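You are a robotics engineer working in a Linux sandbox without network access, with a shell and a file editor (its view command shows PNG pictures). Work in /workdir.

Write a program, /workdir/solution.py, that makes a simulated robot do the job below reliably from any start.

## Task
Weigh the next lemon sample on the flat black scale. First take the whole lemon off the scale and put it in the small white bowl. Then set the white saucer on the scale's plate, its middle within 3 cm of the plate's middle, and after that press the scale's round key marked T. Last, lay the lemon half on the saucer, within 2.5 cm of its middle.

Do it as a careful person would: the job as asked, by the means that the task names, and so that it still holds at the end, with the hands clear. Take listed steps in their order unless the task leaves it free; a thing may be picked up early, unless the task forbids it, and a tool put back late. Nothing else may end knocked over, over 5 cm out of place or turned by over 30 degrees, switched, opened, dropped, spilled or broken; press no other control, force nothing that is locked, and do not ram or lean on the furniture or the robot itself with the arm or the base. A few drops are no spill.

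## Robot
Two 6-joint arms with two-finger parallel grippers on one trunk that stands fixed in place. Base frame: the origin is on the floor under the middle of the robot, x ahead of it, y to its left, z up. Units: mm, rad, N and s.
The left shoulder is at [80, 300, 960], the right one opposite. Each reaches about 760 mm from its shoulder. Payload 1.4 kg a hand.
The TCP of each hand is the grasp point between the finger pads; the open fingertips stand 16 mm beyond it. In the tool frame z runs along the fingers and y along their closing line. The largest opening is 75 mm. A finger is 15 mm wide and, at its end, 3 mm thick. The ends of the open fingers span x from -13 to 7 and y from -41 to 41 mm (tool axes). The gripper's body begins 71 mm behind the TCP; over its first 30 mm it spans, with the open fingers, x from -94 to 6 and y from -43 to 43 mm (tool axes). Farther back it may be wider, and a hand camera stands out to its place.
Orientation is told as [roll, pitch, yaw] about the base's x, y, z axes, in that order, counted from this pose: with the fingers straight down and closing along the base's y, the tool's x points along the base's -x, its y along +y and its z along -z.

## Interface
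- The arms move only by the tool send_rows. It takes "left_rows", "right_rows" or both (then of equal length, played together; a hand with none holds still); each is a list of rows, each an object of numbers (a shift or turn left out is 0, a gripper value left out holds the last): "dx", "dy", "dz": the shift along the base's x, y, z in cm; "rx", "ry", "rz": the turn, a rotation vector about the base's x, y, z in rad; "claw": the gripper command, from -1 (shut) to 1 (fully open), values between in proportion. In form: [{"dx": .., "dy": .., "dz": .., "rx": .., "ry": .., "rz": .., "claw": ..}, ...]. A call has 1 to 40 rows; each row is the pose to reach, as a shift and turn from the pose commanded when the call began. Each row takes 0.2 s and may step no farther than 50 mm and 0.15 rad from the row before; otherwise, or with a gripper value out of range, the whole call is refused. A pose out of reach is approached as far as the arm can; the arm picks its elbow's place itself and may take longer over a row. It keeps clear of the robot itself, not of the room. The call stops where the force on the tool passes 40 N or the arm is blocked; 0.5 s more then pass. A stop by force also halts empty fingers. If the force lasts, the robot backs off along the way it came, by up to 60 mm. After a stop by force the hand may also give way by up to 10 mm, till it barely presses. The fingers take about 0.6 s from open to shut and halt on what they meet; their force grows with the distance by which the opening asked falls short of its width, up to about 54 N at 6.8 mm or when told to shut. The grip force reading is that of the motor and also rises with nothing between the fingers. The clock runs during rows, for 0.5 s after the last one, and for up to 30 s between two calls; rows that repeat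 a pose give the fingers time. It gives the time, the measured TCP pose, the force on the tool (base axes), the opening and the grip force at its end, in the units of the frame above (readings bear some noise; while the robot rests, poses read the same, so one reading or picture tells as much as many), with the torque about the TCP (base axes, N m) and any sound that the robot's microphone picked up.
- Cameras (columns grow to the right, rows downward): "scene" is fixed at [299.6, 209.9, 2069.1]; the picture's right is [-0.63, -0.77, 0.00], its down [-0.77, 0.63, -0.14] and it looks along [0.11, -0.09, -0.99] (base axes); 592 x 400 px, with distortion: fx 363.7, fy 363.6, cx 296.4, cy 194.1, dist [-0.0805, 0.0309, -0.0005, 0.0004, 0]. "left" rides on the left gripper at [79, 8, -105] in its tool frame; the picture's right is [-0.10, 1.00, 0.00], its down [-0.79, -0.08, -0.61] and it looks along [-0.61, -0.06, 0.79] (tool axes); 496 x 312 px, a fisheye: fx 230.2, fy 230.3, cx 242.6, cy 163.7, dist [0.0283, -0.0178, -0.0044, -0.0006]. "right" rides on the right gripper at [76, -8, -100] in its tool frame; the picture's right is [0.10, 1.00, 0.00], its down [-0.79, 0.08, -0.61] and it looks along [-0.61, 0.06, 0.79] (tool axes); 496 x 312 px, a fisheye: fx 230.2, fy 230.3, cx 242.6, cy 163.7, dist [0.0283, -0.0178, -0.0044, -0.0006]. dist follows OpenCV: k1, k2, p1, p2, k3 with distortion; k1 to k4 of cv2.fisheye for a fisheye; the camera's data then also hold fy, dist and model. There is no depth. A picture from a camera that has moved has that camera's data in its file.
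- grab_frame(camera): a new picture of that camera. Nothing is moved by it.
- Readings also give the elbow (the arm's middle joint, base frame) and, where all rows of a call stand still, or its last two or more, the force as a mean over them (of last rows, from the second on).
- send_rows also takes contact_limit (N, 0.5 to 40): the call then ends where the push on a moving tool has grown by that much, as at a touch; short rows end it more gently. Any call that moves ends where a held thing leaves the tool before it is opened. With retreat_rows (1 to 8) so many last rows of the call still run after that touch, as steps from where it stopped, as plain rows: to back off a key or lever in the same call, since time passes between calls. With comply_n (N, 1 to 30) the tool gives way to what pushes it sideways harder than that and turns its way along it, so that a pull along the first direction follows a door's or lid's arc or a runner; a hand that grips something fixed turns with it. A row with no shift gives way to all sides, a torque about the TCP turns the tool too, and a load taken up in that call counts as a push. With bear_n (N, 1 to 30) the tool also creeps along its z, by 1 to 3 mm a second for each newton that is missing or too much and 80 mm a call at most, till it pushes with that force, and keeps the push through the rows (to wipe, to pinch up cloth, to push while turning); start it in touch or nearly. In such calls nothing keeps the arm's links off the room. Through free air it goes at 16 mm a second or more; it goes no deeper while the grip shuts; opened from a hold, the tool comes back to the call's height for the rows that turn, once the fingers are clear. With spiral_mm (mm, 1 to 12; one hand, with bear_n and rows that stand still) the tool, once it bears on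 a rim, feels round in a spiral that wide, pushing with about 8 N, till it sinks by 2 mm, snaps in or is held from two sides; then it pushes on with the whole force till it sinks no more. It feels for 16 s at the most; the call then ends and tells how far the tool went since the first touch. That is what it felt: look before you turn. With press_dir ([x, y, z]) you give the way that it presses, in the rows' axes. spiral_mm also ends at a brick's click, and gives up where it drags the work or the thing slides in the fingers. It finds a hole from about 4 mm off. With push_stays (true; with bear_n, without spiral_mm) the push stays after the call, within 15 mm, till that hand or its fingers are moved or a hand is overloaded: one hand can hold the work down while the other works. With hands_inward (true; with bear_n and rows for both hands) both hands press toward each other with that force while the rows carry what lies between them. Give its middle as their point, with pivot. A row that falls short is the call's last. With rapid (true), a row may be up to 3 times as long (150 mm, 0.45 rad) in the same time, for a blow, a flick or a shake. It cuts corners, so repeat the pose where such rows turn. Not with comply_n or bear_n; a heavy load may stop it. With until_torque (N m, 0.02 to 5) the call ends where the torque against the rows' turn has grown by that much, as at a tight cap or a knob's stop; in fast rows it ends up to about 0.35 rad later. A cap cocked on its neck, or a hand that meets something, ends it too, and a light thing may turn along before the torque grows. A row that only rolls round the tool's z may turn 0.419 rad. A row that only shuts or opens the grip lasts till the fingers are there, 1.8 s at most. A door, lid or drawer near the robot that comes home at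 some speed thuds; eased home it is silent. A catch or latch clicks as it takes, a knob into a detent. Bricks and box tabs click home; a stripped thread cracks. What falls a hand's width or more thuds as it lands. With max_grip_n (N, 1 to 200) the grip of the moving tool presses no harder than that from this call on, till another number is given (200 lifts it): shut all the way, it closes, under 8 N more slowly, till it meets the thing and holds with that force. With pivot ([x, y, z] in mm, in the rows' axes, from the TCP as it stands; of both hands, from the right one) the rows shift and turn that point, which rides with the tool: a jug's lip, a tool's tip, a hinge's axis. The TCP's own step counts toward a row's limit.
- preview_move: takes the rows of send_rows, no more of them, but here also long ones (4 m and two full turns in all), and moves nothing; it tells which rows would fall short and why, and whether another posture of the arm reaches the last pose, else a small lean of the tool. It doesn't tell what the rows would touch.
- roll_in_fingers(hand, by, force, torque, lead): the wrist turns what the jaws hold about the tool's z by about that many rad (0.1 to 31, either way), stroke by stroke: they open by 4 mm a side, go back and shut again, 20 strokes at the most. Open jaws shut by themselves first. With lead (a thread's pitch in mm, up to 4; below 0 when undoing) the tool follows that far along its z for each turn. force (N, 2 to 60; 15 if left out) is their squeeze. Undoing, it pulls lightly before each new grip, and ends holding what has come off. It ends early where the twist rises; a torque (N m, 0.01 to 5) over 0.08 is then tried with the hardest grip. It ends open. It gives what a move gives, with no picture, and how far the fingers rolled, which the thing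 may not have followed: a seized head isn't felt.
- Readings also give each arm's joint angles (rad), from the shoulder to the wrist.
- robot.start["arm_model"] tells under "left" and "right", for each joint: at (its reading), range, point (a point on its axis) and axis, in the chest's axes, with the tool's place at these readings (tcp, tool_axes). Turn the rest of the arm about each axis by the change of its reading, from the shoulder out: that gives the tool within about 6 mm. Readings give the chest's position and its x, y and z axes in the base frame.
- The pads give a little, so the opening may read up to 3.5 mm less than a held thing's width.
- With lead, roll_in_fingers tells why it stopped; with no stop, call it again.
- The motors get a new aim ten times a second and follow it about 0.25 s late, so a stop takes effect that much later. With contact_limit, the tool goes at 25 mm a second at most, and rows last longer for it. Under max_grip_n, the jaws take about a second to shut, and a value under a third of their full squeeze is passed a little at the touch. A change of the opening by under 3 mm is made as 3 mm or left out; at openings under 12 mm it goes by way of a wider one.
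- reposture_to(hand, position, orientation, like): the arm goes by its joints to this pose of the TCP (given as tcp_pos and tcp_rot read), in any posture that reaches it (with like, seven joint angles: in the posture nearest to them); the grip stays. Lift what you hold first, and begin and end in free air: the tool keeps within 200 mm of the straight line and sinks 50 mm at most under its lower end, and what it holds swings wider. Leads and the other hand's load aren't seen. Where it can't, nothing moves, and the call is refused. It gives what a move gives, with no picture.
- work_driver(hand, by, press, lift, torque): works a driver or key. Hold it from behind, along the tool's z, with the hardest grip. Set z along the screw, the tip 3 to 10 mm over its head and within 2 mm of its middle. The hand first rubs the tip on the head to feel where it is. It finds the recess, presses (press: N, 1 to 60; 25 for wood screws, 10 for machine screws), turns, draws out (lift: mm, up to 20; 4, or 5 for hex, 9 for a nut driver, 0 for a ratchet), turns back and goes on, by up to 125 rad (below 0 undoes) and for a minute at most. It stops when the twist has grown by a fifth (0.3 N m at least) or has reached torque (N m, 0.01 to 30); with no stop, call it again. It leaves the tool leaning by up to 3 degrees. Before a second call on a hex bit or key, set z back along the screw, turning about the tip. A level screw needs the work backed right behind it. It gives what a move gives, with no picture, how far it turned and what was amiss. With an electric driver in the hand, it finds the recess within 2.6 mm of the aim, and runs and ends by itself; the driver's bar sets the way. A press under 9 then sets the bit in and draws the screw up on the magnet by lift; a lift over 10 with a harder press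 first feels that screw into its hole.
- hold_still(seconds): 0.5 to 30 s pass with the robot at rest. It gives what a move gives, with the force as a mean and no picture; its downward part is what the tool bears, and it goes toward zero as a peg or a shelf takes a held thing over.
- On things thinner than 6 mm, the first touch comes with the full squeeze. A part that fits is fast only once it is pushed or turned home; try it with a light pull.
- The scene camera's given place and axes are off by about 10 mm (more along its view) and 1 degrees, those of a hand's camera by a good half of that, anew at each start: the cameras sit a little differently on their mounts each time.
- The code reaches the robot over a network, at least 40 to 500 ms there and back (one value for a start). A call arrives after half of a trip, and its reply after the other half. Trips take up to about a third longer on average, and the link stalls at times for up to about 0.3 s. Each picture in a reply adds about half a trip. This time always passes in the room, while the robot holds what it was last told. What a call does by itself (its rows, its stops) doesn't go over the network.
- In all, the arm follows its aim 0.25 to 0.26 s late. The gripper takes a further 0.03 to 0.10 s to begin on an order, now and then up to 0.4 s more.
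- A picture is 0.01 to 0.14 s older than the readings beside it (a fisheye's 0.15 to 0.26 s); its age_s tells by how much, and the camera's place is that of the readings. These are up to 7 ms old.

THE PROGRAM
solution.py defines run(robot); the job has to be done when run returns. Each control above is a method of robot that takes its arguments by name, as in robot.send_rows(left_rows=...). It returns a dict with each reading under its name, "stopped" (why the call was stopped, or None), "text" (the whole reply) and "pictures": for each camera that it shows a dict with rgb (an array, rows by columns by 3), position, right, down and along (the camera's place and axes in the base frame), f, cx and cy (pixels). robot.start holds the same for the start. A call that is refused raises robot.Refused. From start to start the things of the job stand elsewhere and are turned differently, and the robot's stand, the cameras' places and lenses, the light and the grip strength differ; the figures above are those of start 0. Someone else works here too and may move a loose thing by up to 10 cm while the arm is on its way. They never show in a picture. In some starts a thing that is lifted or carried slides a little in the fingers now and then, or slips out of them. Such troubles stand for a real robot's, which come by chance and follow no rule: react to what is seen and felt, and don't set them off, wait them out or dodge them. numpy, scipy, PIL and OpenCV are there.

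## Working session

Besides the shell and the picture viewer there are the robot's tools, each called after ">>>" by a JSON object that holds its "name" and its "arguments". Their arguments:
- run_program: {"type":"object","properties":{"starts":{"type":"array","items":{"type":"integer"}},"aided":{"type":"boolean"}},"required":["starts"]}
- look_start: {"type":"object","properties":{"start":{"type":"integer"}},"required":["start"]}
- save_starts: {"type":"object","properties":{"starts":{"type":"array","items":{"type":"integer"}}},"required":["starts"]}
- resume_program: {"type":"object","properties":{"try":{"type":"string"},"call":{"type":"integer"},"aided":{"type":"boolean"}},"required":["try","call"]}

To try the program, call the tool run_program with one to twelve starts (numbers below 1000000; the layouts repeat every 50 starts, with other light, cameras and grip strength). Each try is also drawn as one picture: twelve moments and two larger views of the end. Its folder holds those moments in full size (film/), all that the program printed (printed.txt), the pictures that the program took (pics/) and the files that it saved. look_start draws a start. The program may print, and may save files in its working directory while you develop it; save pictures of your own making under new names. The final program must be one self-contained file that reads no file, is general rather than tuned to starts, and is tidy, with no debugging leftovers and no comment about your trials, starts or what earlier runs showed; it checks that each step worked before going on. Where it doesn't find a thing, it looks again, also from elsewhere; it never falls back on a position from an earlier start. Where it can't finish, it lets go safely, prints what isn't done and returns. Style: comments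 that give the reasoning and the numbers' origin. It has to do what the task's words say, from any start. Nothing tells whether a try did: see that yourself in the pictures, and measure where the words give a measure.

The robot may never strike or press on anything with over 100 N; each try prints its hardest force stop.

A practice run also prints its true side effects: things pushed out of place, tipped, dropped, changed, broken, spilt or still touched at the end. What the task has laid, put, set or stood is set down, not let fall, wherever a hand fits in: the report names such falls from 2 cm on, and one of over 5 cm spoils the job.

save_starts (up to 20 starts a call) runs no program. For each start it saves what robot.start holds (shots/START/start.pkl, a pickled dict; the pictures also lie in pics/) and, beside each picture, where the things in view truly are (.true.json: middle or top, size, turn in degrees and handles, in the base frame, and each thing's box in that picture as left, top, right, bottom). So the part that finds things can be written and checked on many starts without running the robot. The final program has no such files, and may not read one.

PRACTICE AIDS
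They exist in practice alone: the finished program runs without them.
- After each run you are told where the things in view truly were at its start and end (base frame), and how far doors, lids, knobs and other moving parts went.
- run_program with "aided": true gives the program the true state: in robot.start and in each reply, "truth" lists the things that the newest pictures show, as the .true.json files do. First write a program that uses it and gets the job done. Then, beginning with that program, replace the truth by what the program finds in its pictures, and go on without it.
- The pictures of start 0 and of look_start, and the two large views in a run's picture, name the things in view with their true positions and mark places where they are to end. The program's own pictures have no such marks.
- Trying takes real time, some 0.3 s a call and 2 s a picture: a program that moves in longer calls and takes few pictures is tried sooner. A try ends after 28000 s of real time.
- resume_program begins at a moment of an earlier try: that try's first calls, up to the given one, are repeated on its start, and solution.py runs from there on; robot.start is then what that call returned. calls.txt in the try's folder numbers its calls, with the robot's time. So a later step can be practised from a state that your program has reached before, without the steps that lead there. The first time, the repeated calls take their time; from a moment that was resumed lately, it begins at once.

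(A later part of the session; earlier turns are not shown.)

View /workdir/v/a.png

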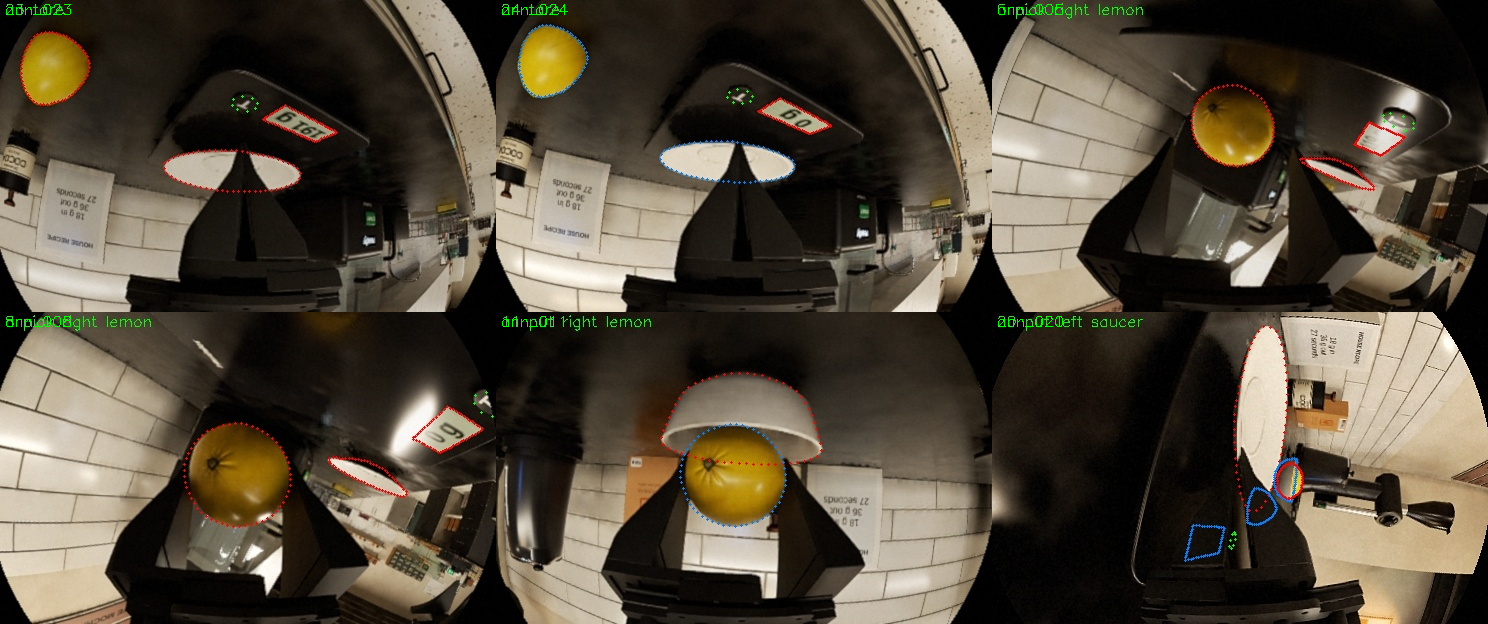

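```bash
cd /workdir && wc -l src/*.py dev/* && cat src/p1_geometry.py
```

```text
   228 src/p1_geometry.py
   168 src/p2_vision.py
   368 src/p3_world.py
   253 src/p4_planner.py
    68 src/p5_arms.py
   284 src/p6_job.py
     4 dev/ann.sh
  2508 dev/ba.pkl
   117 dev/ba.py
    10 dev/build.sh
    21 dev/cam0.py
    96 dev/debug.py
    11 dev/errm.py
    31 dev/errm2.py
    17 dev/ex1.py
    21 dev/ex2.py
    10 dev/ex3.py
    59 dev/fing.py
    25 dev/fing2.py
    36 dev/kin0.py
    11 dev/lag.py
    29 dev/lib.py
    10 dev/mont.py
    30 dev/mv0.py
    47 dev/reach.py
    34 dev/scalemap.py
    10 dev/show.py
    18 dev/t_hand.py
    28 dev/t_plan.py
    13 dev/t_scene.py
     9 dev/truth.py
  4574 total
"""Weigh a lemon half: whole lemon into the bowl, saucer onto the scale, tare, half onto the saucer.

The cameras and the arms' readings are all off by more than a grasp allows, so the program fits
the things' outlines in every picture and feeds the fits into one Kalman filter. That filter holds
where the things are and how each arm and the scene camera err. Grasps are chosen by search over
hand orientations, since the things stand near the end of the arms' reach. The job is a loop that
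looks, then does the first step that does not hold yet; so a slip or a moved thing is simply redone.

Units are mm, rad and N. A pose is (position, 3x3 axes).
"""
from collections import namedtuple

import cv2
import numpy as np
from scipy.spatial.transform import Rotation

DEG = np.pi / 180
UP = np.array([0.0, 0.0, 1.0])
HANDS = ("left", "right")


class Setback(Exception):
    """A step went wrong in a way that a fresh look and another attempt may mend."""


def unit(v):
    return v / np.maximum(np.linalg.norm(v, axis=-1, keepdims=True), 1e-9)


def turn(rotvec):
    return Rotation.from_rotvec(rotvec).as_matrix()


def turn_of(axes):
    return Rotation.from_matrix(axes).as_rotvec()


def level(v):
    """The horizontal part of v."""
    return v * [1.0, 1.0, 0.0]


def slope(sine):
    return np.arcsin(np.clip(np.abs(sine), 0.0, 1.0))


def excess(value, limit):
    return np.maximum(value - limit, 0.0)


def grid(*axes):
    return np.stack(np.meshgrid(*axes, indexing="ij"), -1).reshape(-1, len(axes))


def apply(axes, vectors):
    return np.einsum("...ij,...j->...i", axes, vectors)


# ---------------------------------------------------------------------------------------------
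# Arm kinematics. Lengths and ranges are those of robot.start["arm_model"]. Joints, in order:
# yaw, shoulder, elbow, wrist pitch, wrist side swing, roll; the same signs serve for both arms.
# ---------------------------------------------------------------------------------------------
ARM_BASE = {"left": np.array([60.0, 300.0, 960.0]), "right": np.array([60.0, -300.0, 960.0])}
SHOULDER_OUT, UPPER_ARM, FOREARM, WRIST, TOOL_LENGTH, TOOL_OFFSET = 20.0, 264.0, 252.2, 73.9, 166.5, 43.7
ELBOW_STRAIGHT = 0.2402
JOINT_LOW = np.array([-2.58, -1.536, 0.035, -1.536, -1.536, -2.059])
JOINT_HIGH = np.array([2.58, 2.059, 3.054, 1.536, 1.536, 2.059])
FINGERS_DOWN = np.diag([-1.0, 1.0, -1.0])
OPEN = 75.0


def arm_chain(hand, joints):
    """The shoulder, elbow, wrist, the tool's root and the TCP, and the tool's axes."""
    yaw, shoulder, elbow, pitch, side, roll = np.moveaxis(np.asarray(joints)[..., None], -2, 0)
    out = np.concatenate([np.cos(yaw), np.sin(yaw), 0 * yaw], -1)

    def heading(angle):
        return np.sin(angle) * out + np.cos(angle) * UP

    total = shoulder + elbow + pitch
    z = np.cos(side) * heading(total) + np.sin(side) * np.cross(UP, out)
    unrolled = heading(total + np.pi / 2)
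    x = np.cos(roll) * unrolled + np.sin(roll) * np.cross(z, unrolled)
    links = [ARM_BASE[hand] + SHOULDER_OUT * out, UPPER_ARM * heading(shoulder),
             FOREARM * heading(shoulder + elbow - ELBOW_STRAIGHT), WRIST * heading(total),
             TOOL_LENGTH * z + TOOL_OFFSET * x]
    return np.cumsum(links, axis=0), np.stack([x, np.cross(z, x), z], -1)


def forward(hand, joints):
    points, axes = arm_chain(hand, joints)
    return points[-1], axes


def inverse(hand, position, axes):
    """Elbow-up joints for a pose; beyond reach the elbow comes out straight."""
    x, z = axes[..., 0], axes[..., 2]
    root = position - TOOL_LENGTH * z - TOOL_OFFSET * x - ARM_BASE[hand]
    yaw = np.arctan2(root[..., 1], root[..., 0])
    cos, sin = np.cos(yaw), np.sin(yaw)
    side = np.arcsin(np.clip(z[..., 1] * cos - z[..., 0] * sin, -1, 1))
    total = np.arctan2(z[..., 0] * cos + z[..., 1] * sin, z[..., 2]) % (2 * np.pi)
    out = np.hypot(root[..., 0], root[..., 1]) - SHOULDER_OUT - WRIST * np.sin(total)
    up = root[..., 2] - WRIST * np.cos(total)
    bend = np.arccos(np.clip((out**2 + up**2 - UPPER_ARM**2 - FOREARM**2) / (2 * UPPER_ARM * FOREARM), -1, 1))
    shoulder = np.arctan2(out, up) - np.arctan2(FOREARM * np.sin(bend), UPPER_ARM + FOREARM * np.cos(bend))
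    elbow = bend + ELBOW_STRAIGHT
    unrolled = np.stack([np.cos(total) * cos, np.cos(total) * sin, -np.sin(total)], -1)
    roll = np.arctan2(np.sum(np.cross(unrolled, x) * z, -1), np.sum(unrolled * x, -1))
    return np.stack([yaw, shoulder, elbow, total - shoulder - elbow, side, roll], -1)


def leaning(azimuth, tilt, roll=0.0):
    """Tool axes with the fingers tilted from straight down toward an azimuth, then rolled."""
    angles = np.stack(np.broadcast_arrays(azimuth, -np.asarray(tilt), -np.asarray(roll)), -1)
    return Rotation.from_euler("ZYZ", angles).as_matrix() @ FINGERS_DOWN


def azimuth_from(hand, point):
    away = point - ARM_BASE[hand]
    return np.arctan2(away[..., 1], away[..., 0])


def read_pose(reading, hand):
    axes = Rotation.from_euler("xyz", reading[hand + "_tcp_rot"]).as_matrix() @ FINGERS_DOWN
    return np.array(reading[hand + "_tcp_pos"], float), axes


# The gripper as balls (x, y, z, radius) in the tool frame, from the stated spans and from side
# views of it. A finger's y counts from its inner face. The last three are the camera and its stick.
FINGER_BALLS = np.array([(5, 1.5, 14, 1.5), (-5, 1.5, 13, 1.5), (-12, 2, 6, 2), (6, 2, 3, 2), (5, 3, -9, 3),
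                         (-23, 3, -8, 3), (4, 5, -22, 5), (-35, 5, -24, 5), (2, 9, -38, 7), (-50, 8, -42, 7),
                         (2, 17, -57, 7), (-42, 17, -58, 7), (-88, 17, -58, 7)], float)
BODY_BALLS = np.array([(0, 37, -78, 8), (0, -37, -78, 8), (-88, 37, -78, 8), (-88, -37, -78, 8),
                       (-44, 0, -100, 33), (-44, 0, -140, 31), (-44, 0, -180, 33),
                       (30, 0, -123, 6), (60, 0, -120, 6), (88, 0, -115, 20)], float)
FINGERTIP = np.array([6.5, 0.0, 15.5])


def gripper_balls(opening):
    finger = FINGER_BALLS + [0, opening / 2, 0, 0]
    return np.vstack([finger, finger * [1, -1, 1, 1], BODY_BALLS])


# ---------------------------------------------------------------------------------------------
# The things. Their sizes were measured in hand-camera pictures. The counter's top is put at a
# fixed height of the filter's frame; the robot's height against it is estimated.
# ---------------------------------------------------------------------------------------------
COUNTER = 920.0


def revolved(profile, count):
    """Points on the rings (radius, z) about the z axis."""
    angle = np.linspace(0, 2 * np.pi, count, endpoint=False)
    return np.vstack([np.c_[r * np.cos(angle), r * np.sin(angle), np.full(count, z)][:count if r else 1]
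                      for r, z in profile])


class Shape:
    """A round thing: its hull, the lit part of that for outlines, and for distances a core line with a skin."""

    def __init__(self, colour, hull, core, skin, lit_from=-np.inf):
        self.colour, self.skin = colour, skin
        self.points = revolved(hull, 48)
        self.lit = self.points[self.points[:, 2] >= lit_from]
        self.core = np.array(core, float)
        self.radius = np.linalg.norm(self.points[:, :2], axis=1).max()
        self.balls = np.pad(revolved(core, 12), ((0, 0), (0, 1)), constant_values=skin)

    def distance(self, points):
        flat = np.stack([np.hypot(points[..., 0], points[..., 1]), points[..., 2]], -1)
        nearest = np.inf
        for a, b in zip(self.core, self.core[1:]):
            along = np.clip((flat - a) @ (b - a) / np.sum((b - a) ** 2), 0, 1)
            nearest = np.minimum(nearest, np.linalg.norm(flat - a - along[..., None] * (b - a), axis=-1))
        return nearest - self.skin


class ScaleShape:
    """Black on a black counter, the scale is known by its lit display, whose middle is its origin.

    x runs from the display toward the plate, y to the left, and the plate is at z = 0.
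    """

    colour, radius, height = "white", 85.0, 18.0
    points = lit = grid([-12.3, 12.3], [-30.3, 30.3], [0.0])
    plate = np.array([104.0, 0.0, 0.0])
    key = np.array([0.0, -55.0, 3.0])
    middle, half_size = np.array([86.0, 0.0]), np.array([110.0, 85.0])

    def beside(self, points):
        return (np.abs(points[..., :2] - self.middle) - self.half_size).max(-1)

    def distance(self, points):
        beside, above = self.beside(points), points[..., 2]
        body = np.hypot(excess(beside, 0), excess(above, 0)) + np.minimum(np.maximum(beside, above), 0)
        return np.minimum(body, np.linalg.norm(points - self.key + 7 * UP, axis=-1) - 11)


# The lemon's origin is its middle and z its long axis; the others' is under the middle of the foot.
LEMON_RINGS = [(28.8, 6), (26.9, 17), (21.4, 28), (11.8, 36), (5.5, 40)]
SCALE = ScaleShape()
SHAPES = {
    "lemon": Shape("yellow", [(r, z * end) for r, z in LEMON_RINGS for end in (-1, 1)], [(0, -14), (0, 14)], 29),
    "half": Shape("yellow", [(29, 0), (28.6, 8), (26.4, 16), (22.2, 24), (15, 31), (8, 36), (3, 38)],
                  [(0, 26), (12, 19), (17, 12), (0, 12)], 12),
    "bowl": Shape("white", [(19, 0), (31.2, 6), (40.5, 13), (44.6, 22), (47, 32), (49.8, 41), (49, 43)],
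                  [(0, 4), (17, 4), (29, 8), (38, 15), (42, 24), (47, 41)], 3),
    # The saucer's underside is as dark as the counter, so its outline is that of its rim.
    "saucer": Shape("white", [(33, 0), (71.2, 16), (75, 18), (74, 20)], [(0, 4), (33, 4), (72, 17)], 3, lit_from=17),
    "scale": SCALE,
}
BOWL_FLOOR, SAUCER_FLOOR = 5.0, 6.5


def lying(name, yaw=0.0):
    """The axes of a thing as it normally rests."""
    return turn(yaw * UP) @ (turn([0, np.pi / 2, 0]) if name == "lemon" else np.eye(3))


def depth_below_origin(name, axis_up):
    """How far a thing's lowest point lies under its origin, given the upward part of its z axis."""
    points = SHAPES[name].points[::12]
    axis_up = np.asarray(axis_up)[..., None]
    radii = np.hypot(points[:, 0], points[:, 1])
    return (radii * np.sqrt(excess(1, axis_up**2)) - points[:, 2] * axis_up).max(-1)
```

```bash
cd /workdir && cat src/p2_vision.py
```

```text
# ---------------------------------------------------------------------------------------------
# Fitting outlines in one picture. All of this works in the camera's frame.
# ---------------------------------------------------------------------------------------------
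OUTLINE_POINTS = 56
# Ranges of the edge search in pixels, round by round: it narrows as the fit closes in.
SEARCH_RANGES = (5.0, 4.0, 3.0, 2.5, 2.0, 2.0)
# A step of this many grey levels over two pixels is an edge: several times the pictures' grain.
EDGE_STEP = 14.0

# change is the shift and turn from the expected pose, information its inverse covariance from
# the edges alone, seen the share of the outline in view, support the share of that which has an edge.
Fit = namedtuple("Fit", "change information seen support")


def sample(image, pixels):
    flat = pixels.reshape(-1, pixels.shape[-2], 2).astype(np.float32)
    parts = [cv2.remap(image, part, None, cv2.INTER_LINEAR)
             for part in np.array_split(flat, len(flat) // 30000 + 1)]  # remap takes under 2**15 rows
    return np.concatenate(parts).reshape(pixels.shape[:-1] + image.shape[2:])


class View:
    """A picture with its lens, its colour channels and a mask of where it shows the room."""

    def __init__(self, camera, picture):
        self.camera, self.lens = camera, picture
        self.rgb = rgb = picture["rgb"].astype(np.float32)
        self.channel = {"yellow": (rgb[..., 0] + rgb[..., 1]) / 2 - rgb[..., 2],
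                        "white": rgb.min(2), "dark": 255 - rgb.max(2)}
        self.gradient = {}
        for colour, image in self.channel.items():
            soft = cv2.GaussianBlur(image, (0, 0), 1.2)
            rise = np.dstack([cv2.Sobel(soft, -1, 1, 0), cv2.Sobel(soft, -1, 0, 1)]) / 8
            # Saturated, so that a faint edge counts nearly as much as a glaring one, but grain does not.
            self.gradient[colour] = rise / (np.linalg.norm(rise, axis=2, keepdims=True) + 6)
        rows, columns = np.indices(rgb.shape[:2])
        self.mask = np.zeros(rgb.shape[:2], np.float32)
        self.mask[3:-3, 3:-3] = 1
        if picture.get("model") == "fisheye":  # its image circle ends 62 degrees off the axis
            self.mask[np.hypot(columns - picture["cx"], rows - picture["cy"]) > 1.05 * picture["f"]] = 0

    def project(self, points):
        lens, k = self.lens, self.lens["dist"]
        x, y, z = points[..., 0], points[..., 1], points[..., 2]
        if lens.get("model") == "fisheye":
            radius = np.hypot(x, y) + 1e-9
            angle = np.minimum(np.arctan2(radius, z), 1.4)  # the polynomial folds back farther out
            a2 = angle**2
            gain = angle * (1 + a2 * (k[0] + a2 * (k[1] + a2 * (k[2] + a2 * k[3])))) / radius
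            u, v = x * gain, y * gain
        else:
            x, y = x / np.maximum(z, 1), y / np.maximum(z, 1)
            r2 = x * x + y * y
            gain = 1 + r2 * (k[0] + r2 * (k[1] + r2 * k[4]))
            u = x * gain + 2 * k[2] * x * y + k[3] * (r2 + 2 * x * x)
            v = y * gain + 2 * k[3] * x * y + k[2] * (r2 + 2 * y * y)
        return np.stack([lens["f"] * u + lens["cx"], lens["fy"] * v + lens["cy"]], -1)

    def blank(self, mask, points, border):
        """Blank the convex hull of points in mask."""
        points = points[unit(points)[:, 2] > 0.2]
        if len(points) >= 3:
            hull = cv2.convexHull(np.clip(self.project(points), -2000, 2000).round().astype(np.int32))
            cv2.fillConvexPoly(mask, hull, 0)
            cv2.polylines(mask, [hull], True, 0, 2 * border)

    def has_colour(self, colour, pixels):
        red, green, blue = np.moveaxis(sample(self.rgb, pixels), -1, 0)
        if colour == "white":
            return blue > np.maximum(70, 0.55 * np.maximum(red, green))
        # Orange card and wood have less green and more blue than a lemon.
        return (green > 60) & (green > 0.68 * red) & (green < 1.2 * red) & (blue < 0.5 * green)

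    def normals(self, points, tangents):
        along = unit(self.project(points + 0.2 * tangents) - self.project(points))
        return along[:, ::-1] * [1, -1]


def hull_outline(body):
    """A function that gives points and tangents along the silhouette of the convex body at a pose."""
    def outline(position, axes):
        points = position + body @ axes.T
        ray = unit(points.mean(0))
        across = unit(np.cross([0.0, 1.0, 0.0], ray))
        flat = np.c_[points @ across, points @ np.cross(ray, across)] / np.maximum(points @ ray, 1)[:, None]
        loop = cv2.convexHull(flat.astype(np.float32), returnPoints=False)[:, 0]
        loop = np.r_[loop, loop[0]]
        run = np.r_[0, np.cumsum(np.linalg.norm(np.diff(flat[loop], axis=0), axis=1) + 1e-9)]
        at = (np.arange(OUTLINE_POINTS) + 0.5) / OUTLINE_POINTS * run[-1]
        side = np.searchsorted(run, at) - 1
        start, step = points[loop[side]], points[loop[side + 1]] - points[loop[side]]
        return start + step * ((at - run[side]) / np.diff(run)[side])[:, None], unit(step)
    return outline


# The edges that a finger shows its own camera (tool frame, y from the inner face), triangulated
# from pictures at several openings: the outer edge up to the tip, the tip, and the inner edge.
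FINGER_EDGES = ([(8.4, 15.7, -36), (8.7, 9.3, -22), (7.7, 5.4, -8), (8.2, 3.4, 4), (8.1, 1.9, 11)],
                [(6.5, 2.1, 15.5), (6.5, 0.9, 15.5)],
                [(-6.3, 0.1, 14), (-12.8, 0, 7), (-27.2, 0.7, -10), (-36, 1.3, -20)])


def finger_outline(opening):
    """Like hull_outline, for both fingers; the origin is FINGERTIP, between the two tips."""
    points, tangents = [], []
    for side in (-1, 1):
        for edge in FINGER_EDGES:
            corners = (np.array(edge) + [0, opening / 2, 0]) * [1, side, 1] - FINGERTIP
            for a, b in zip(corners, corners[1:]):
                points += [a + (b - a) * t for t in (0.125, 0.375, 0.625, 0.875)]
                tangents += [-side * unit(b - a)] * 4
    return lambda position, axes: (position + points @ axes.T, tangents @ axes.T)


def coarse_shift(view, mask, colour, outline, pose, covariance):
    """The shift, within 3.5 sigma, that lays the outline on the most edges; and its score."""
    points, tangents = outline(*pose)
    normals = view.normals(points, tangents)
    middle = points.mean(0)
    ray, distance = unit(middle), np.linalg.norm(middle)
    size = np.linalg.norm(points - middle, axis=1).mean() / distance
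    # Pixels per mm: a shift along the ray moves the outline only by the change of its size.
    pixels = view.lens["f"] / distance * (np.eye(3) - (1 - size) * np.outer(ray, ray))
    variances, directions = np.linalg.eigh(pixels @ covariance[:3, :3] @ pixels)
    sigmas = np.sqrt(np.maximum(variances, 1e-6))
    steps = grid(*[1.5 * np.arange(-n, n + 1) for n in np.minimum(3.5 * sigmas / 1.5, 50).astype(int)])
    strain = np.sum((steps / sigmas) ** 2, 1)
    steps, strain = steps[strain < 3.5**2], strain[strain < 3.5**2]
    shifts = steps @ directions.T @ np.linalg.inv(pixels)
    at = view.project(points.astype(np.float32) + shifts[:, None].astype(np.float32))
    edge = np.maximum(-np.sum(sample(view.gradient[colour], at) * normals, -1), 0)
    # Clutter scores about 0.2 a point, so hidden points are left neutral at that.
    score = np.mean((edge - 0.2) * sample(mask, at), 1) - 0.004 * strain
    return shifts[score.argmax()], score.max()


def fit_outline(view, mask, colour, outline, pose, covariance):
    """Fit a pose to the picture's edges, held to the expected pose by its covariance."""
    change = np.r_[coarse_shift(view, mask, colour, outline, pose, covariance)[0], 0, 0, 0]
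    prior, image = np.linalg.inv(covariance), view.channel[colour]
    for reach in SEARCH_RANGES:
        position = pose[0] + change[:3]
        points, tangents = outline(position, turn(change[3:]) @ pose[1])
        pixels, normals = view.project(points), view.normals(points, tangents)
        offsets = np.arange(-reach, reach + 0.1, 0.25)
        line, across = pixels[:, None] + normals[:, None] * offsets[:, None], normals[:, None]
        drop = sample(image, line - across) - sample(image, line + across)
        top = np.maximum(drop - 0.85 * drop.max(1, keepdims=True), 0) + 1e-9
        miss = top @ offsets / top.sum(1)
        seen = sample(mask, pixels[None])[0] > 0.9
        found = seen & (drop.max(1) > EDGE_STEP) & (np.abs(miss) < reach - 0.4)
        rate = np.stack([np.sum((view.project(points + 0.1 * e) - pixels) * normals, 1) for e in np.eye(3)], 1) / 0.1
        jacobian = np.c_[rate, np.cross(points - position, rate)]
        # The shapes are good to about 0.5 mm and the edges to 0.3 px, but neighbouring points err
        # together, so each counts as three times worse.
        error = np.hypot(0.3, 0.5 * np.linalg.norm(rate, axis=1))
        weight = found / (3 * error) ** 2 / (1 + (miss / np.maximum(error, reach - 1.5)) ** 2)
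        information = jacobian.T @ (jacobian * weight[:, None])
        change = np.linalg.solve(information + prior, jacobian.T @ (weight * (miss + jacobian @ change)))
    close = found & (np.abs(miss) < 0.4 + 1.5 * error)
    return Fit(change, information, seen.mean(), close.sum() / max(seen.sum(), 1))


def convincing(fit):
    """Enough of the outline is in view, and most of that lies on edges."""
    return fit.seen >= 0.3 and fit.support >= 0.62 and fit.seen * fit.support >= 0.27
```

```bash
cd /workdir && cat src/p3_world.py
```

```text
# ---------------------------------------------------------------------------------------------
# What is known of the room and of the robot's own errors
# ---------------------------------------------------------------------------------------------
# Spreads, from the stated errors. An arm errs by steady joint offsets, mostly at the wrist, which
# leave the TCP within some mm in the usual posture; what is left is play that changes as it moves.
SCENE_ERROR = np.array([8, 8, 15, 0.7 * DEG, 0.7 * DEG, 0.8 * DEG])
JOINT_ERROR = np.array([1, 1, 1, 3, 2.5, 3]) * DEG
TCP_ERROR, HEIGHT_ERROR = 6.0, 12.0
PLAY = np.array([1.8, 1.8, 1.8, 0.45 * DEG, 0.45 * DEG, 0.45 * DEG])
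MOUNT_ERROR = np.array([5, 5, 8, 0.4 * DEG, 0.4 * DEG, 0.4 * DEG])
USUAL_JOINTS = np.array([0.0, 0.3, 1.5, 1.2, 0.0, 0.0])
# Nothing farther than this from both arms' bases can be worked on.
WORK_RADIUS = 800.0


def spread(sideways, height, tilt, yaw):
    return np.array([sideways, sideways, height, tilt * DEG, tilt * DEG, yaw * DEG])


def pose_change(pose, reference):
    return np.r_[pose[0] - reference[0], turn_of(pose[1] @ reference[1].T)]


def changed(pose, change):
    return pose[0] + change[:3], turn(change[3:]) @ pose[1]


def compose(frame, pose):
    return frame[0] + frame[1] @ pose[0], frame[1] @ pose[1]


def within(frame, pose):
    return (pose[0] - frame[0]) @ frame[1], frame[1].T @ pose[1]


def camera_of(picture):
    axes = Rotation.from_matrix(np.stack([picture["right"], picture["down"], picture["along"]], 1)).as_matrix()
    return np.array(picture["position"], float), axes


class World:
    """A Kalman filter over the things' poses and the errors of the scene camera and the arms."""

    def __init__(self, start):
        sizes = {"scene": 6, **{hand: 9 for hand in HANDS}, **{hand + " play": 6 for hand in HANDS},
                 **{name: 6 for name in SHAPES}}
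        ends = np.cumsum(list(sizes.values()))
        self.slot = {key: np.arange(end - size, end) for (key, size), end in zip(sizes.items(), ends)}
        self.state = np.zeros(ends[-1])
        self.scene = camera_of(start["pictures"]["scene"])
        self.mount = {hand: within(read_pose(start, hand), camera_of(start["pictures"][hand])) for hand in HANDS}
        self.anchor = {}  # thing -> the pose from which its state counts; in the tool frame while held
        self.holder = {}  # thing -> hand
        self.home = {}  # thing -> where it last stood on the bare counter, in the scale's frame
        self.joints, self.opening = {}, {}
        self.note(start)
        self.last_view = dict(self.joints)

        root = np.zeros((ends[-1], ends[-1] + 1))  # the last column: the robot's height, common to all
        root[np.ix_(self.slot["scene"], self.slot["scene"])] = np.diag(SCENE_ERROR)
        root[self.slot["scene"][:3], -1] = HEIGHT_ERROR * self.scene[1][2]
        for hand in HANDS:
            offsets, shift, play = self.slot[hand][:6], self.slot[hand][6:], self.slot[hand + " play"]
            moved = forward(hand, USUAL_JOINTS + np.diag(JOINT_ERROR))[0] - forward(hand, USUAL_JOINTS)[0]
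            root[offsets, offsets], root[shift, shift], root[play, play] = JOINT_ERROR, TCP_ERROR, PLAY
            root[np.ix_(shift, offsets)] = -moved.T
            root[shift[2], -1] = HEIGHT_ERROR
        self.covariance = root @ root.T

    def note(self, reading):
        for hand in HANDS:
            self.joints[hand] = inverse(hand, *read_pose(reading, hand))
            self.opening[hand] = reading[hand + "_finger_gap"]

    # -- poses

    def tool(self, hand, joints=None):
        """The tool's true pose at the joints as the motors read them."""
        error, play = self.state[self.slot[hand]], self.state[self.slot[hand + " play"]]
        position, axes = forward(hand, (self.joints[hand] if joints is None else joints) + error[:6])
        return position + error[6:] + play[:3], turn(play[3:]) @ axes

    def joints_for(self, hand, position, axes):
        """The joint readings at which the tool truly has this pose, and the elbow's least bend there."""
        error, play = self.state[self.slot[hand]], self.state[self.slot[hand + " play"]]
        true = inverse(hand, position - error[6:] - play[:3], turn(-play[3:]) @ axes)
        return true - error[:6], true[..., 2] - max(error[2], 0) - ELBOW_STRAIGHT

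    def camera(self, camera):
        if camera in HANDS:
            return compose(self.tool(camera), self.mount[camera])
        error = self.state[self.slot["scene"]]
        return compose(self.scene, (error[:3], turn(error[3:])))

    def own_pose(self, name):
        return changed(self.anchor[name], self.state[self.slot[name]])

    def pose(self, name):
        own = self.own_pose(name)
        return compose(self.tool(self.holder[name]), own) if name in self.holder else own

    def place(self, name, local=(0.0, 0.0, 0.0)):
        position, axes = self.pose(name)
        return position + axes @ local

    def local(self, name, points):
        position, axes = self.pose(name)
        return (points - position) @ axes

    def standing(self):
        return [name for name in self.anchor if name not in self.holder]

    def held_by(self, hand):
        return next((name for name, holder in self.holder.items() if holder == hand), None)

    def floor_under(self, name, point):
        """The height of what would carry that thing at this point, and how sure that height is."""
        for carrier, radius, floor in (("bowl", 35, BOWL_FLOOR), ("saucer", 65, SAUCER_FLOOR)):
            if name in ("lemon", "half") and carrier in self.standing():
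                foot = self.place(carrier)
                if np.linalg.norm(level(point - foot)) < radius:
                    return foot[2] + floor, 4.0
        if name == "scale":
            return COUNTER + SCALE.height, 0.3
        if "scale" not in self.anchor:
            return COUNTER + SCALE.height / 2, SCALE.height / 2
        beside = SCALE.beside(self.local("scale", point))
        astride = -20 < beside < SHAPES[name].radius - 5 if name == "saucer" else abs(beside) < 12
        return COUNTER + SCALE.height * (beside < 0), 7.0 if astride else 0.5

    def resting(self, name, point, axes):
        floor, doubt = self.floor_under(name, point)
        depth = 0 if name == "scale" else depth_below_origin(name, axes[2, 2])
        return (level(point) + (floor + depth) * UP, axes), doubt

    # -- the filter

    def reset(self, name, pose, sigmas, holder=None):
        slot = self.slot[name]
        self.holder.pop(name, None)
        if holder:
            self.holder[name] = holder
        self.anchor[name], self.state[slot] = pose, 0
        self.covariance[slot], self.covariance[:, slot] = 0, 0
        self.loosen(name, sigmas)

    def loosen(self, key, sigmas):
        self.covariance[self.slot[key], self.slot[key]] += np.square(sigmas)

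    def forget(self, name):
        self.anchor.pop(name, None)
        self.holder.pop(name, None)

    def take(self, name, hand, grip):
        """The closing fingers have drawn the thing to their middle, and turned it a little."""
        position, axes = grip
        if name == "saucer":  # its wall now lies along the fingers
            wall = turn(20 * DEG * unit(np.cross(axes[:, 2], [0, 0, 1]))) @ axes[:, 2]
            twist = turn(np.cross(wall, [0, np.sign(wall[1]), 0]))
            position, axes = twist @ position, twist @ axes
        else:
            position = position - [0, position[1] + (12 * axes[1, 2] if name == "half" else 0), 0]
        self.reset(name, (position, axes), np.r_[[3] * 3, [4 * DEG] * 3], hand)

    def set_down(self, name, doubt):
        """The thing has left the fingers and rests within about doubt of where it was."""
        position, axes = self.pose(name)
        self.rest(name, position, axes, doubt, 4 if name == "lemon" else 1, 8)

    def rest(self, name, position, axes, sideways, tilt, yaw):
        self.forget(name)
        heading = axes[:, 2 if name == "lemon" else 0]
        pose, doubt = self.resting(name, position, lying(name, np.arctan2(heading[1], heading[0])))
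        self.reset(name, pose, spread(sideways, doubt, tilt * max(doubt / 1.5, 1), yaw))

    def expected(self, camera, name):
        """A thing's pose in a camera's frame, its rates by the state, and its covariance."""
        pose = within(self.camera(camera), self.pose(name))
        rates, state = np.zeros((6, len(self.state))), self.state
        for part in {camera, name, self.holder.get(name, name)}:
            for index in np.r_[self.slot[part], self.slot.get(part + " play", [])].astype(int):
                self.state = state.copy()
                self.state[index] += 1e-4
                rates[:, index] = pose_change(within(self.camera(camera), self.pose(name)), pose) / 1e-4
        self.state = state
        return pose, rates, rates @ self.covariance @ rates.T + np.diag(spread(0.3, 0.3, 0.1, 0.1) ** 2)

    def new_view(self, camera, picture):
        """Wrap a picture and mask the robot in it."""
        view = View(camera, picture)
        eye, axes = self.camera(camera)
        for hand in HANDS:
            position, tool = self.tool(hand)
            balls = gripper_balls(self.opening[hand])
            corners = balls[:, None, :3] + balls[:, None, 3:] * np.vstack([np.eye(3), -np.eye(3)])
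            fingers = len(FINGER_BALLS)
            parts = [corners[:7], corners[6:fingers], corners[fingers:fingers + 7], corners[fingers + 6:2 * fingers],
                     corners[np.r_[fingers - 3:fingers, 2 * fingers - 3:len(balls) - 3]]]
            parts = [position + part.reshape(-1, 3) @ tool.T for part in parts]
            if hand != camera:
                chain = arm_chain(hand, self.joints[hand])[0][:4, None] + grid(*[[-38, 38]] * 3)
                parts += [np.vstack(chain[i:i + 2]) for i in range(3)]
            for part in parts:
                view.blank(view.mask, (part - eye) @ axes, 3)
            # The play is drawn anew as the arm moves: it is mostly forgotten after 150 mm.
            step = pose_change(forward(hand, self.joints[hand]), forward(hand, self.last_view[hand]))
            kept = np.exp(-(np.linalg.norm(step[:3]) + 100 * np.linalg.norm(step[3:])) / 150)
            slot = self.slot[hand + " play"]
            self.state[slot] *= kept
            self.covariance[slot] *= kept
            self.covariance[:, slot] *= kept
            self.loosen(hand + " play", PLAY * np.sqrt(1.01 - kept**2))
            self.last_view[hand] = self.joints[hand]
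        return view

    def mask_for(self, view, name, pose):
        """The view's mask, less the things that are in front of a thing at this pose."""
        mask, camera = view.mask.copy(), self.camera(view.camera)
        distance = np.linalg.norm(pose[0] + pose[1] @ SHAPES[name].points.mean(0))
        for other in set(self.anchor) - {name, "scale"}:
            position, axes = within(camera, self.pose(other))
            points = position + SHAPES[other].points[::3] @ axes.T
            if (name, other) == ("lemon", "bowl") and np.linalg.norm(pose[0] - points.mean(0)) < 30:
                wall, mouth = np.ones_like(mask), np.ones_like(mask)  # it lies inside, behind the near wall
                view.blank(wall, points, 2)
                view.blank(mouth, position + revolved([(45, 43)], 24) @ axes.T, 1)
                mask *= np.maximum(wall, 1 - mouth)
            elif np.linalg.norm(points.mean(0)) < distance or (name, other) == ("bowl", "lemon"):
                view.blank(mask, points, 2)
        return mask

    def sight(self, view, name):
        """Update from a thing's outline near its expected place: "seen", "hidden" or "missing"."""
        shape = SHAPES[name]
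        pose, rates, covariance = self.expected(view.camera, name)
        if unit(pose[0])[2] < 0.4:
            return "hidden"
        mask, outline = self.mask_for(view, name, pose), hull_outline(shape.lit)
        in_view = sample(mask, view.project(outline(*pose)[0])[None]).mean()
        if in_view < 0.2:
            return "hidden"
        fit = fit_outline(view, mask, shape.colour, outline, pose, covariance)
        prior = np.linalg.inv(covariance)
        if not convincing(fit) or fit.change @ prior @ fit.change > 30:  # chi-square of 6, 1 in 25000
            # With its colour all there and half its edges, it is only in a poor light.
            dim = fit.support > 0.4 and not convincing(fit) and self.filled(view, mask, name, pose) > 0.8
            return "missing" if in_view > 0.55 and not dim else "hidden"
        gain, target = self.covariance @ rates.T @ prior, changed(pose, fit.change)
        for _ in range(3):  # repeated, as the errors are large enough to be nonlinear
            self.state += gain @ pose_change(target, within(self.camera(view.camera), self.pose(name)))
        self.covariance -= gain @ (covariance - np.linalg.inv(prior + fit.information)) @ gain.T
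        self.covariance = (self.covariance + self.covariance.T) / 2
        self.note_homes()
        return "seen"

    def note_homes(self):
        if "scale" in self.anchor:
            places = {name: self.local("scale", self.place(name)) for name in self.standing()}
            self.home.update({name: place for name, place in places.items() if SCALE.beside(place) > 0})

    def calibrate_mount(self, hand, picture):
        """Place a hand's camera by its own fingers; this needs something bright behind them."""
        view = View(hand, picture)
        tips = within(self.mount[hand], (FINGERTIP, np.eye(3)))
        fit = fit_outline(view, view.mask, "dark", finger_outline(self.opening[hand]), tips, np.diag(MOUNT_ERROR**2))
        if fit.support < 0.8:
            return False
        position, axes = changed(tips, fit.change)
        self.mount[hand] = FINGERTIP - position @ axes, axes.T
        return True

    # -- finding a thing whose place is not known

    def attitudes(self, name):
        """The ways a thing may lie, with how far each guess may be off in tilt and in yaw."""
        if name == "lemon":
            return [(lying(name, yaw), 4, 15) for yaw in np.arange(0, 180, 30) * DEG]
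        if name == "scale":
            return [(lying(name, yaw), 0.1, 6) for yaw in np.arange(0, 180, 12) * DEG]
        return [(lying(name), 0.7, 1)]

    def search(self, view, name, area=None):
        """Look for a thing all over the counter, or within area = (point, radius)."""
        shape, camera = SHAPES[name], self.camera(view.camera)
        outline = hull_outline(shape.lit)
        spots = grid(np.arange(-100, 900, 6.0), np.arange(-1100, 1100, 6.0), [COUNTER + 20])
        keep = np.min([np.linalg.norm(spots - ARM_BASE[hand], axis=1) for hand in HANDS], 0) < WORK_RADIUS
        if area:
            keep &= np.linalg.norm(level(spots - area[0]), axis=1) < area[1]
        spots = spots[keep]
        pixels = view.project((spots - camera[0]) @ camera[1])[:, None]
        spots = spots[(view.has_colour(shape.colour, pixels) & (sample(view.mask, pixels) > 0.5))[:, 0]]
        cell = 24 if name == "scale" else 36
        guesses = []
        for spot in np.unique(np.round(spots / cell), axis=0) * cell:
            for axes, tilt, yaw in self.attitudes(name):
                pose, doubt = self.resting(name, spot, axes)
                sigmas = spread(cell / 3.5, doubt, tilt * max(doubt / 1.5, 1), yaw)
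                # A few mm more for the camera's own error, which shows in the thing's size.
                into = np.kron(np.eye(2), camera[1].T)
                covariance = into @ np.diag(sigmas**2 + spread(0, 6, 0.7, 0) ** 2) @ into.T
                seen_as = within(camera, pose)
                shift, score = coarse_shift(view, view.mask, shape.colour, outline, seen_as, covariance)
                guesses.append((score, (seen_as[0] + shift, seen_as[1]), covariance, tilt, yaw))
        best, best_score = None, 0.0
        for _, pose, covariance, tilt, yaw in sorted(guesses, key=lambda guess: -guess[0])[:14]:
            fit = fit_outline(view, self.mask_for(view, name, pose), shape.colour, outline, pose, covariance)
            pose, score = changed(pose, fit.change), fit.support * np.sqrt(fit.seen)
            if convincing(fit) and score > best_score and self.plausible(view, name, pose):
                best, best_score = (compose(camera, pose), tilt, yaw), score
        if best is None:
            return False
        (position, axes), tilt, yaw = best
        if name == "scale" and self.key_contrast(view, (position, axes)) < 0:
            axes = turn(np.pi * UP) @ axes
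        before = self.state.copy(), self.covariance.copy(), dict(self.anchor)
        self.rest(name, position, axes, 15, tilt, yaw)
        if self.sight(view, name) == "seen":
            return True
        self.state, self.covariance, self.anchor = before
        return False

    def find(self, view, name):
        """See a thing where it was; else near there, since others move things by 100 mm at most; else anywhere."""
        if name not in self.anchor:
            on_it = name == "scale" and "lemon" in self.anchor and not self.home
            return self.search(view, name, (self.place("lemon"), 200) if on_it else None)
        result = self.sight(view, name)
        if result == "missing":
            return self.search(view, name, (self.place(name), 150)) or name == "lemon" and self.search(view, name)
        return result == "seen"

    def plausible(self, view, name, pose):
        """The outline is filled with the thing's colour and is not that of a thing known already."""
        middle = compose(self.camera(view.camera), pose)[0]
        twins = [other for other in self.standing() if other != name and SHAPES[other].colour == SHAPES[name].colour
                 and np.linalg.norm(level(self.place(other) - middle)) < 40]
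        return not twins and self.filled(view, self.mask_for(view, name, pose), name, pose) > 0.55

    def filled(self, view, mask, name, pose):
        """The share of a band inside the outline that has the thing's colour."""
        points = hull_outline(SHAPES[name].lit)(*pose)[0]
        band = view.project(points.mean(0) + 0.8 * (points - points.mean(0)))[None]
        shown = sample(mask, band) > 0.5
        return view.has_colour(SHAPES[name].colour, band)[shown].sum() / max(shown.sum(), 1)

    # -- reading the scale's face

    def scale_patch(self, view, pose, xs, ys):
        """Brightness and visibility on a grid of the scale's face."""
        position, axes = within(self.camera(view.camera), pose)
        pixels = view.project(position + grid(xs, ys, [0.0]) @ axes.T).reshape(len(xs), len(ys), 2)
        return sample(view.channel["white"], pixels), sample(self.mask_for(view, "scale", (position, axes)), pixels)

    def key_contrast(self, view, pose):
        """Above zero if the white T is right of the display, as it must be, rather than left of it."""
        steps = np.arange(-10, 10.1, 2)
        right, left = (self.scale_patch(view, pose, steps, steps + y)[0] for y in (SCALE.key[1], -SCALE.key[1]))
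        return (right.max() - np.median(right)) - (left.max() - np.median(left))



    def text_width(self, view):
        """How wide the writing on the display is, or None if the display is not in plain view."""
        across = np.arange(-26, 26.1, 1)
        brightness, shown = self.scale_patch(view, self.pose("scale"), np.arange(-8, 8.1, 1), across)
        ink = (brightness < 0.6 * np.percentile(brightness, 80)).sum(0) >= 2
        return np.ptp(across[ink]) if shown.min() > 0.5 and ink.any() else None
```

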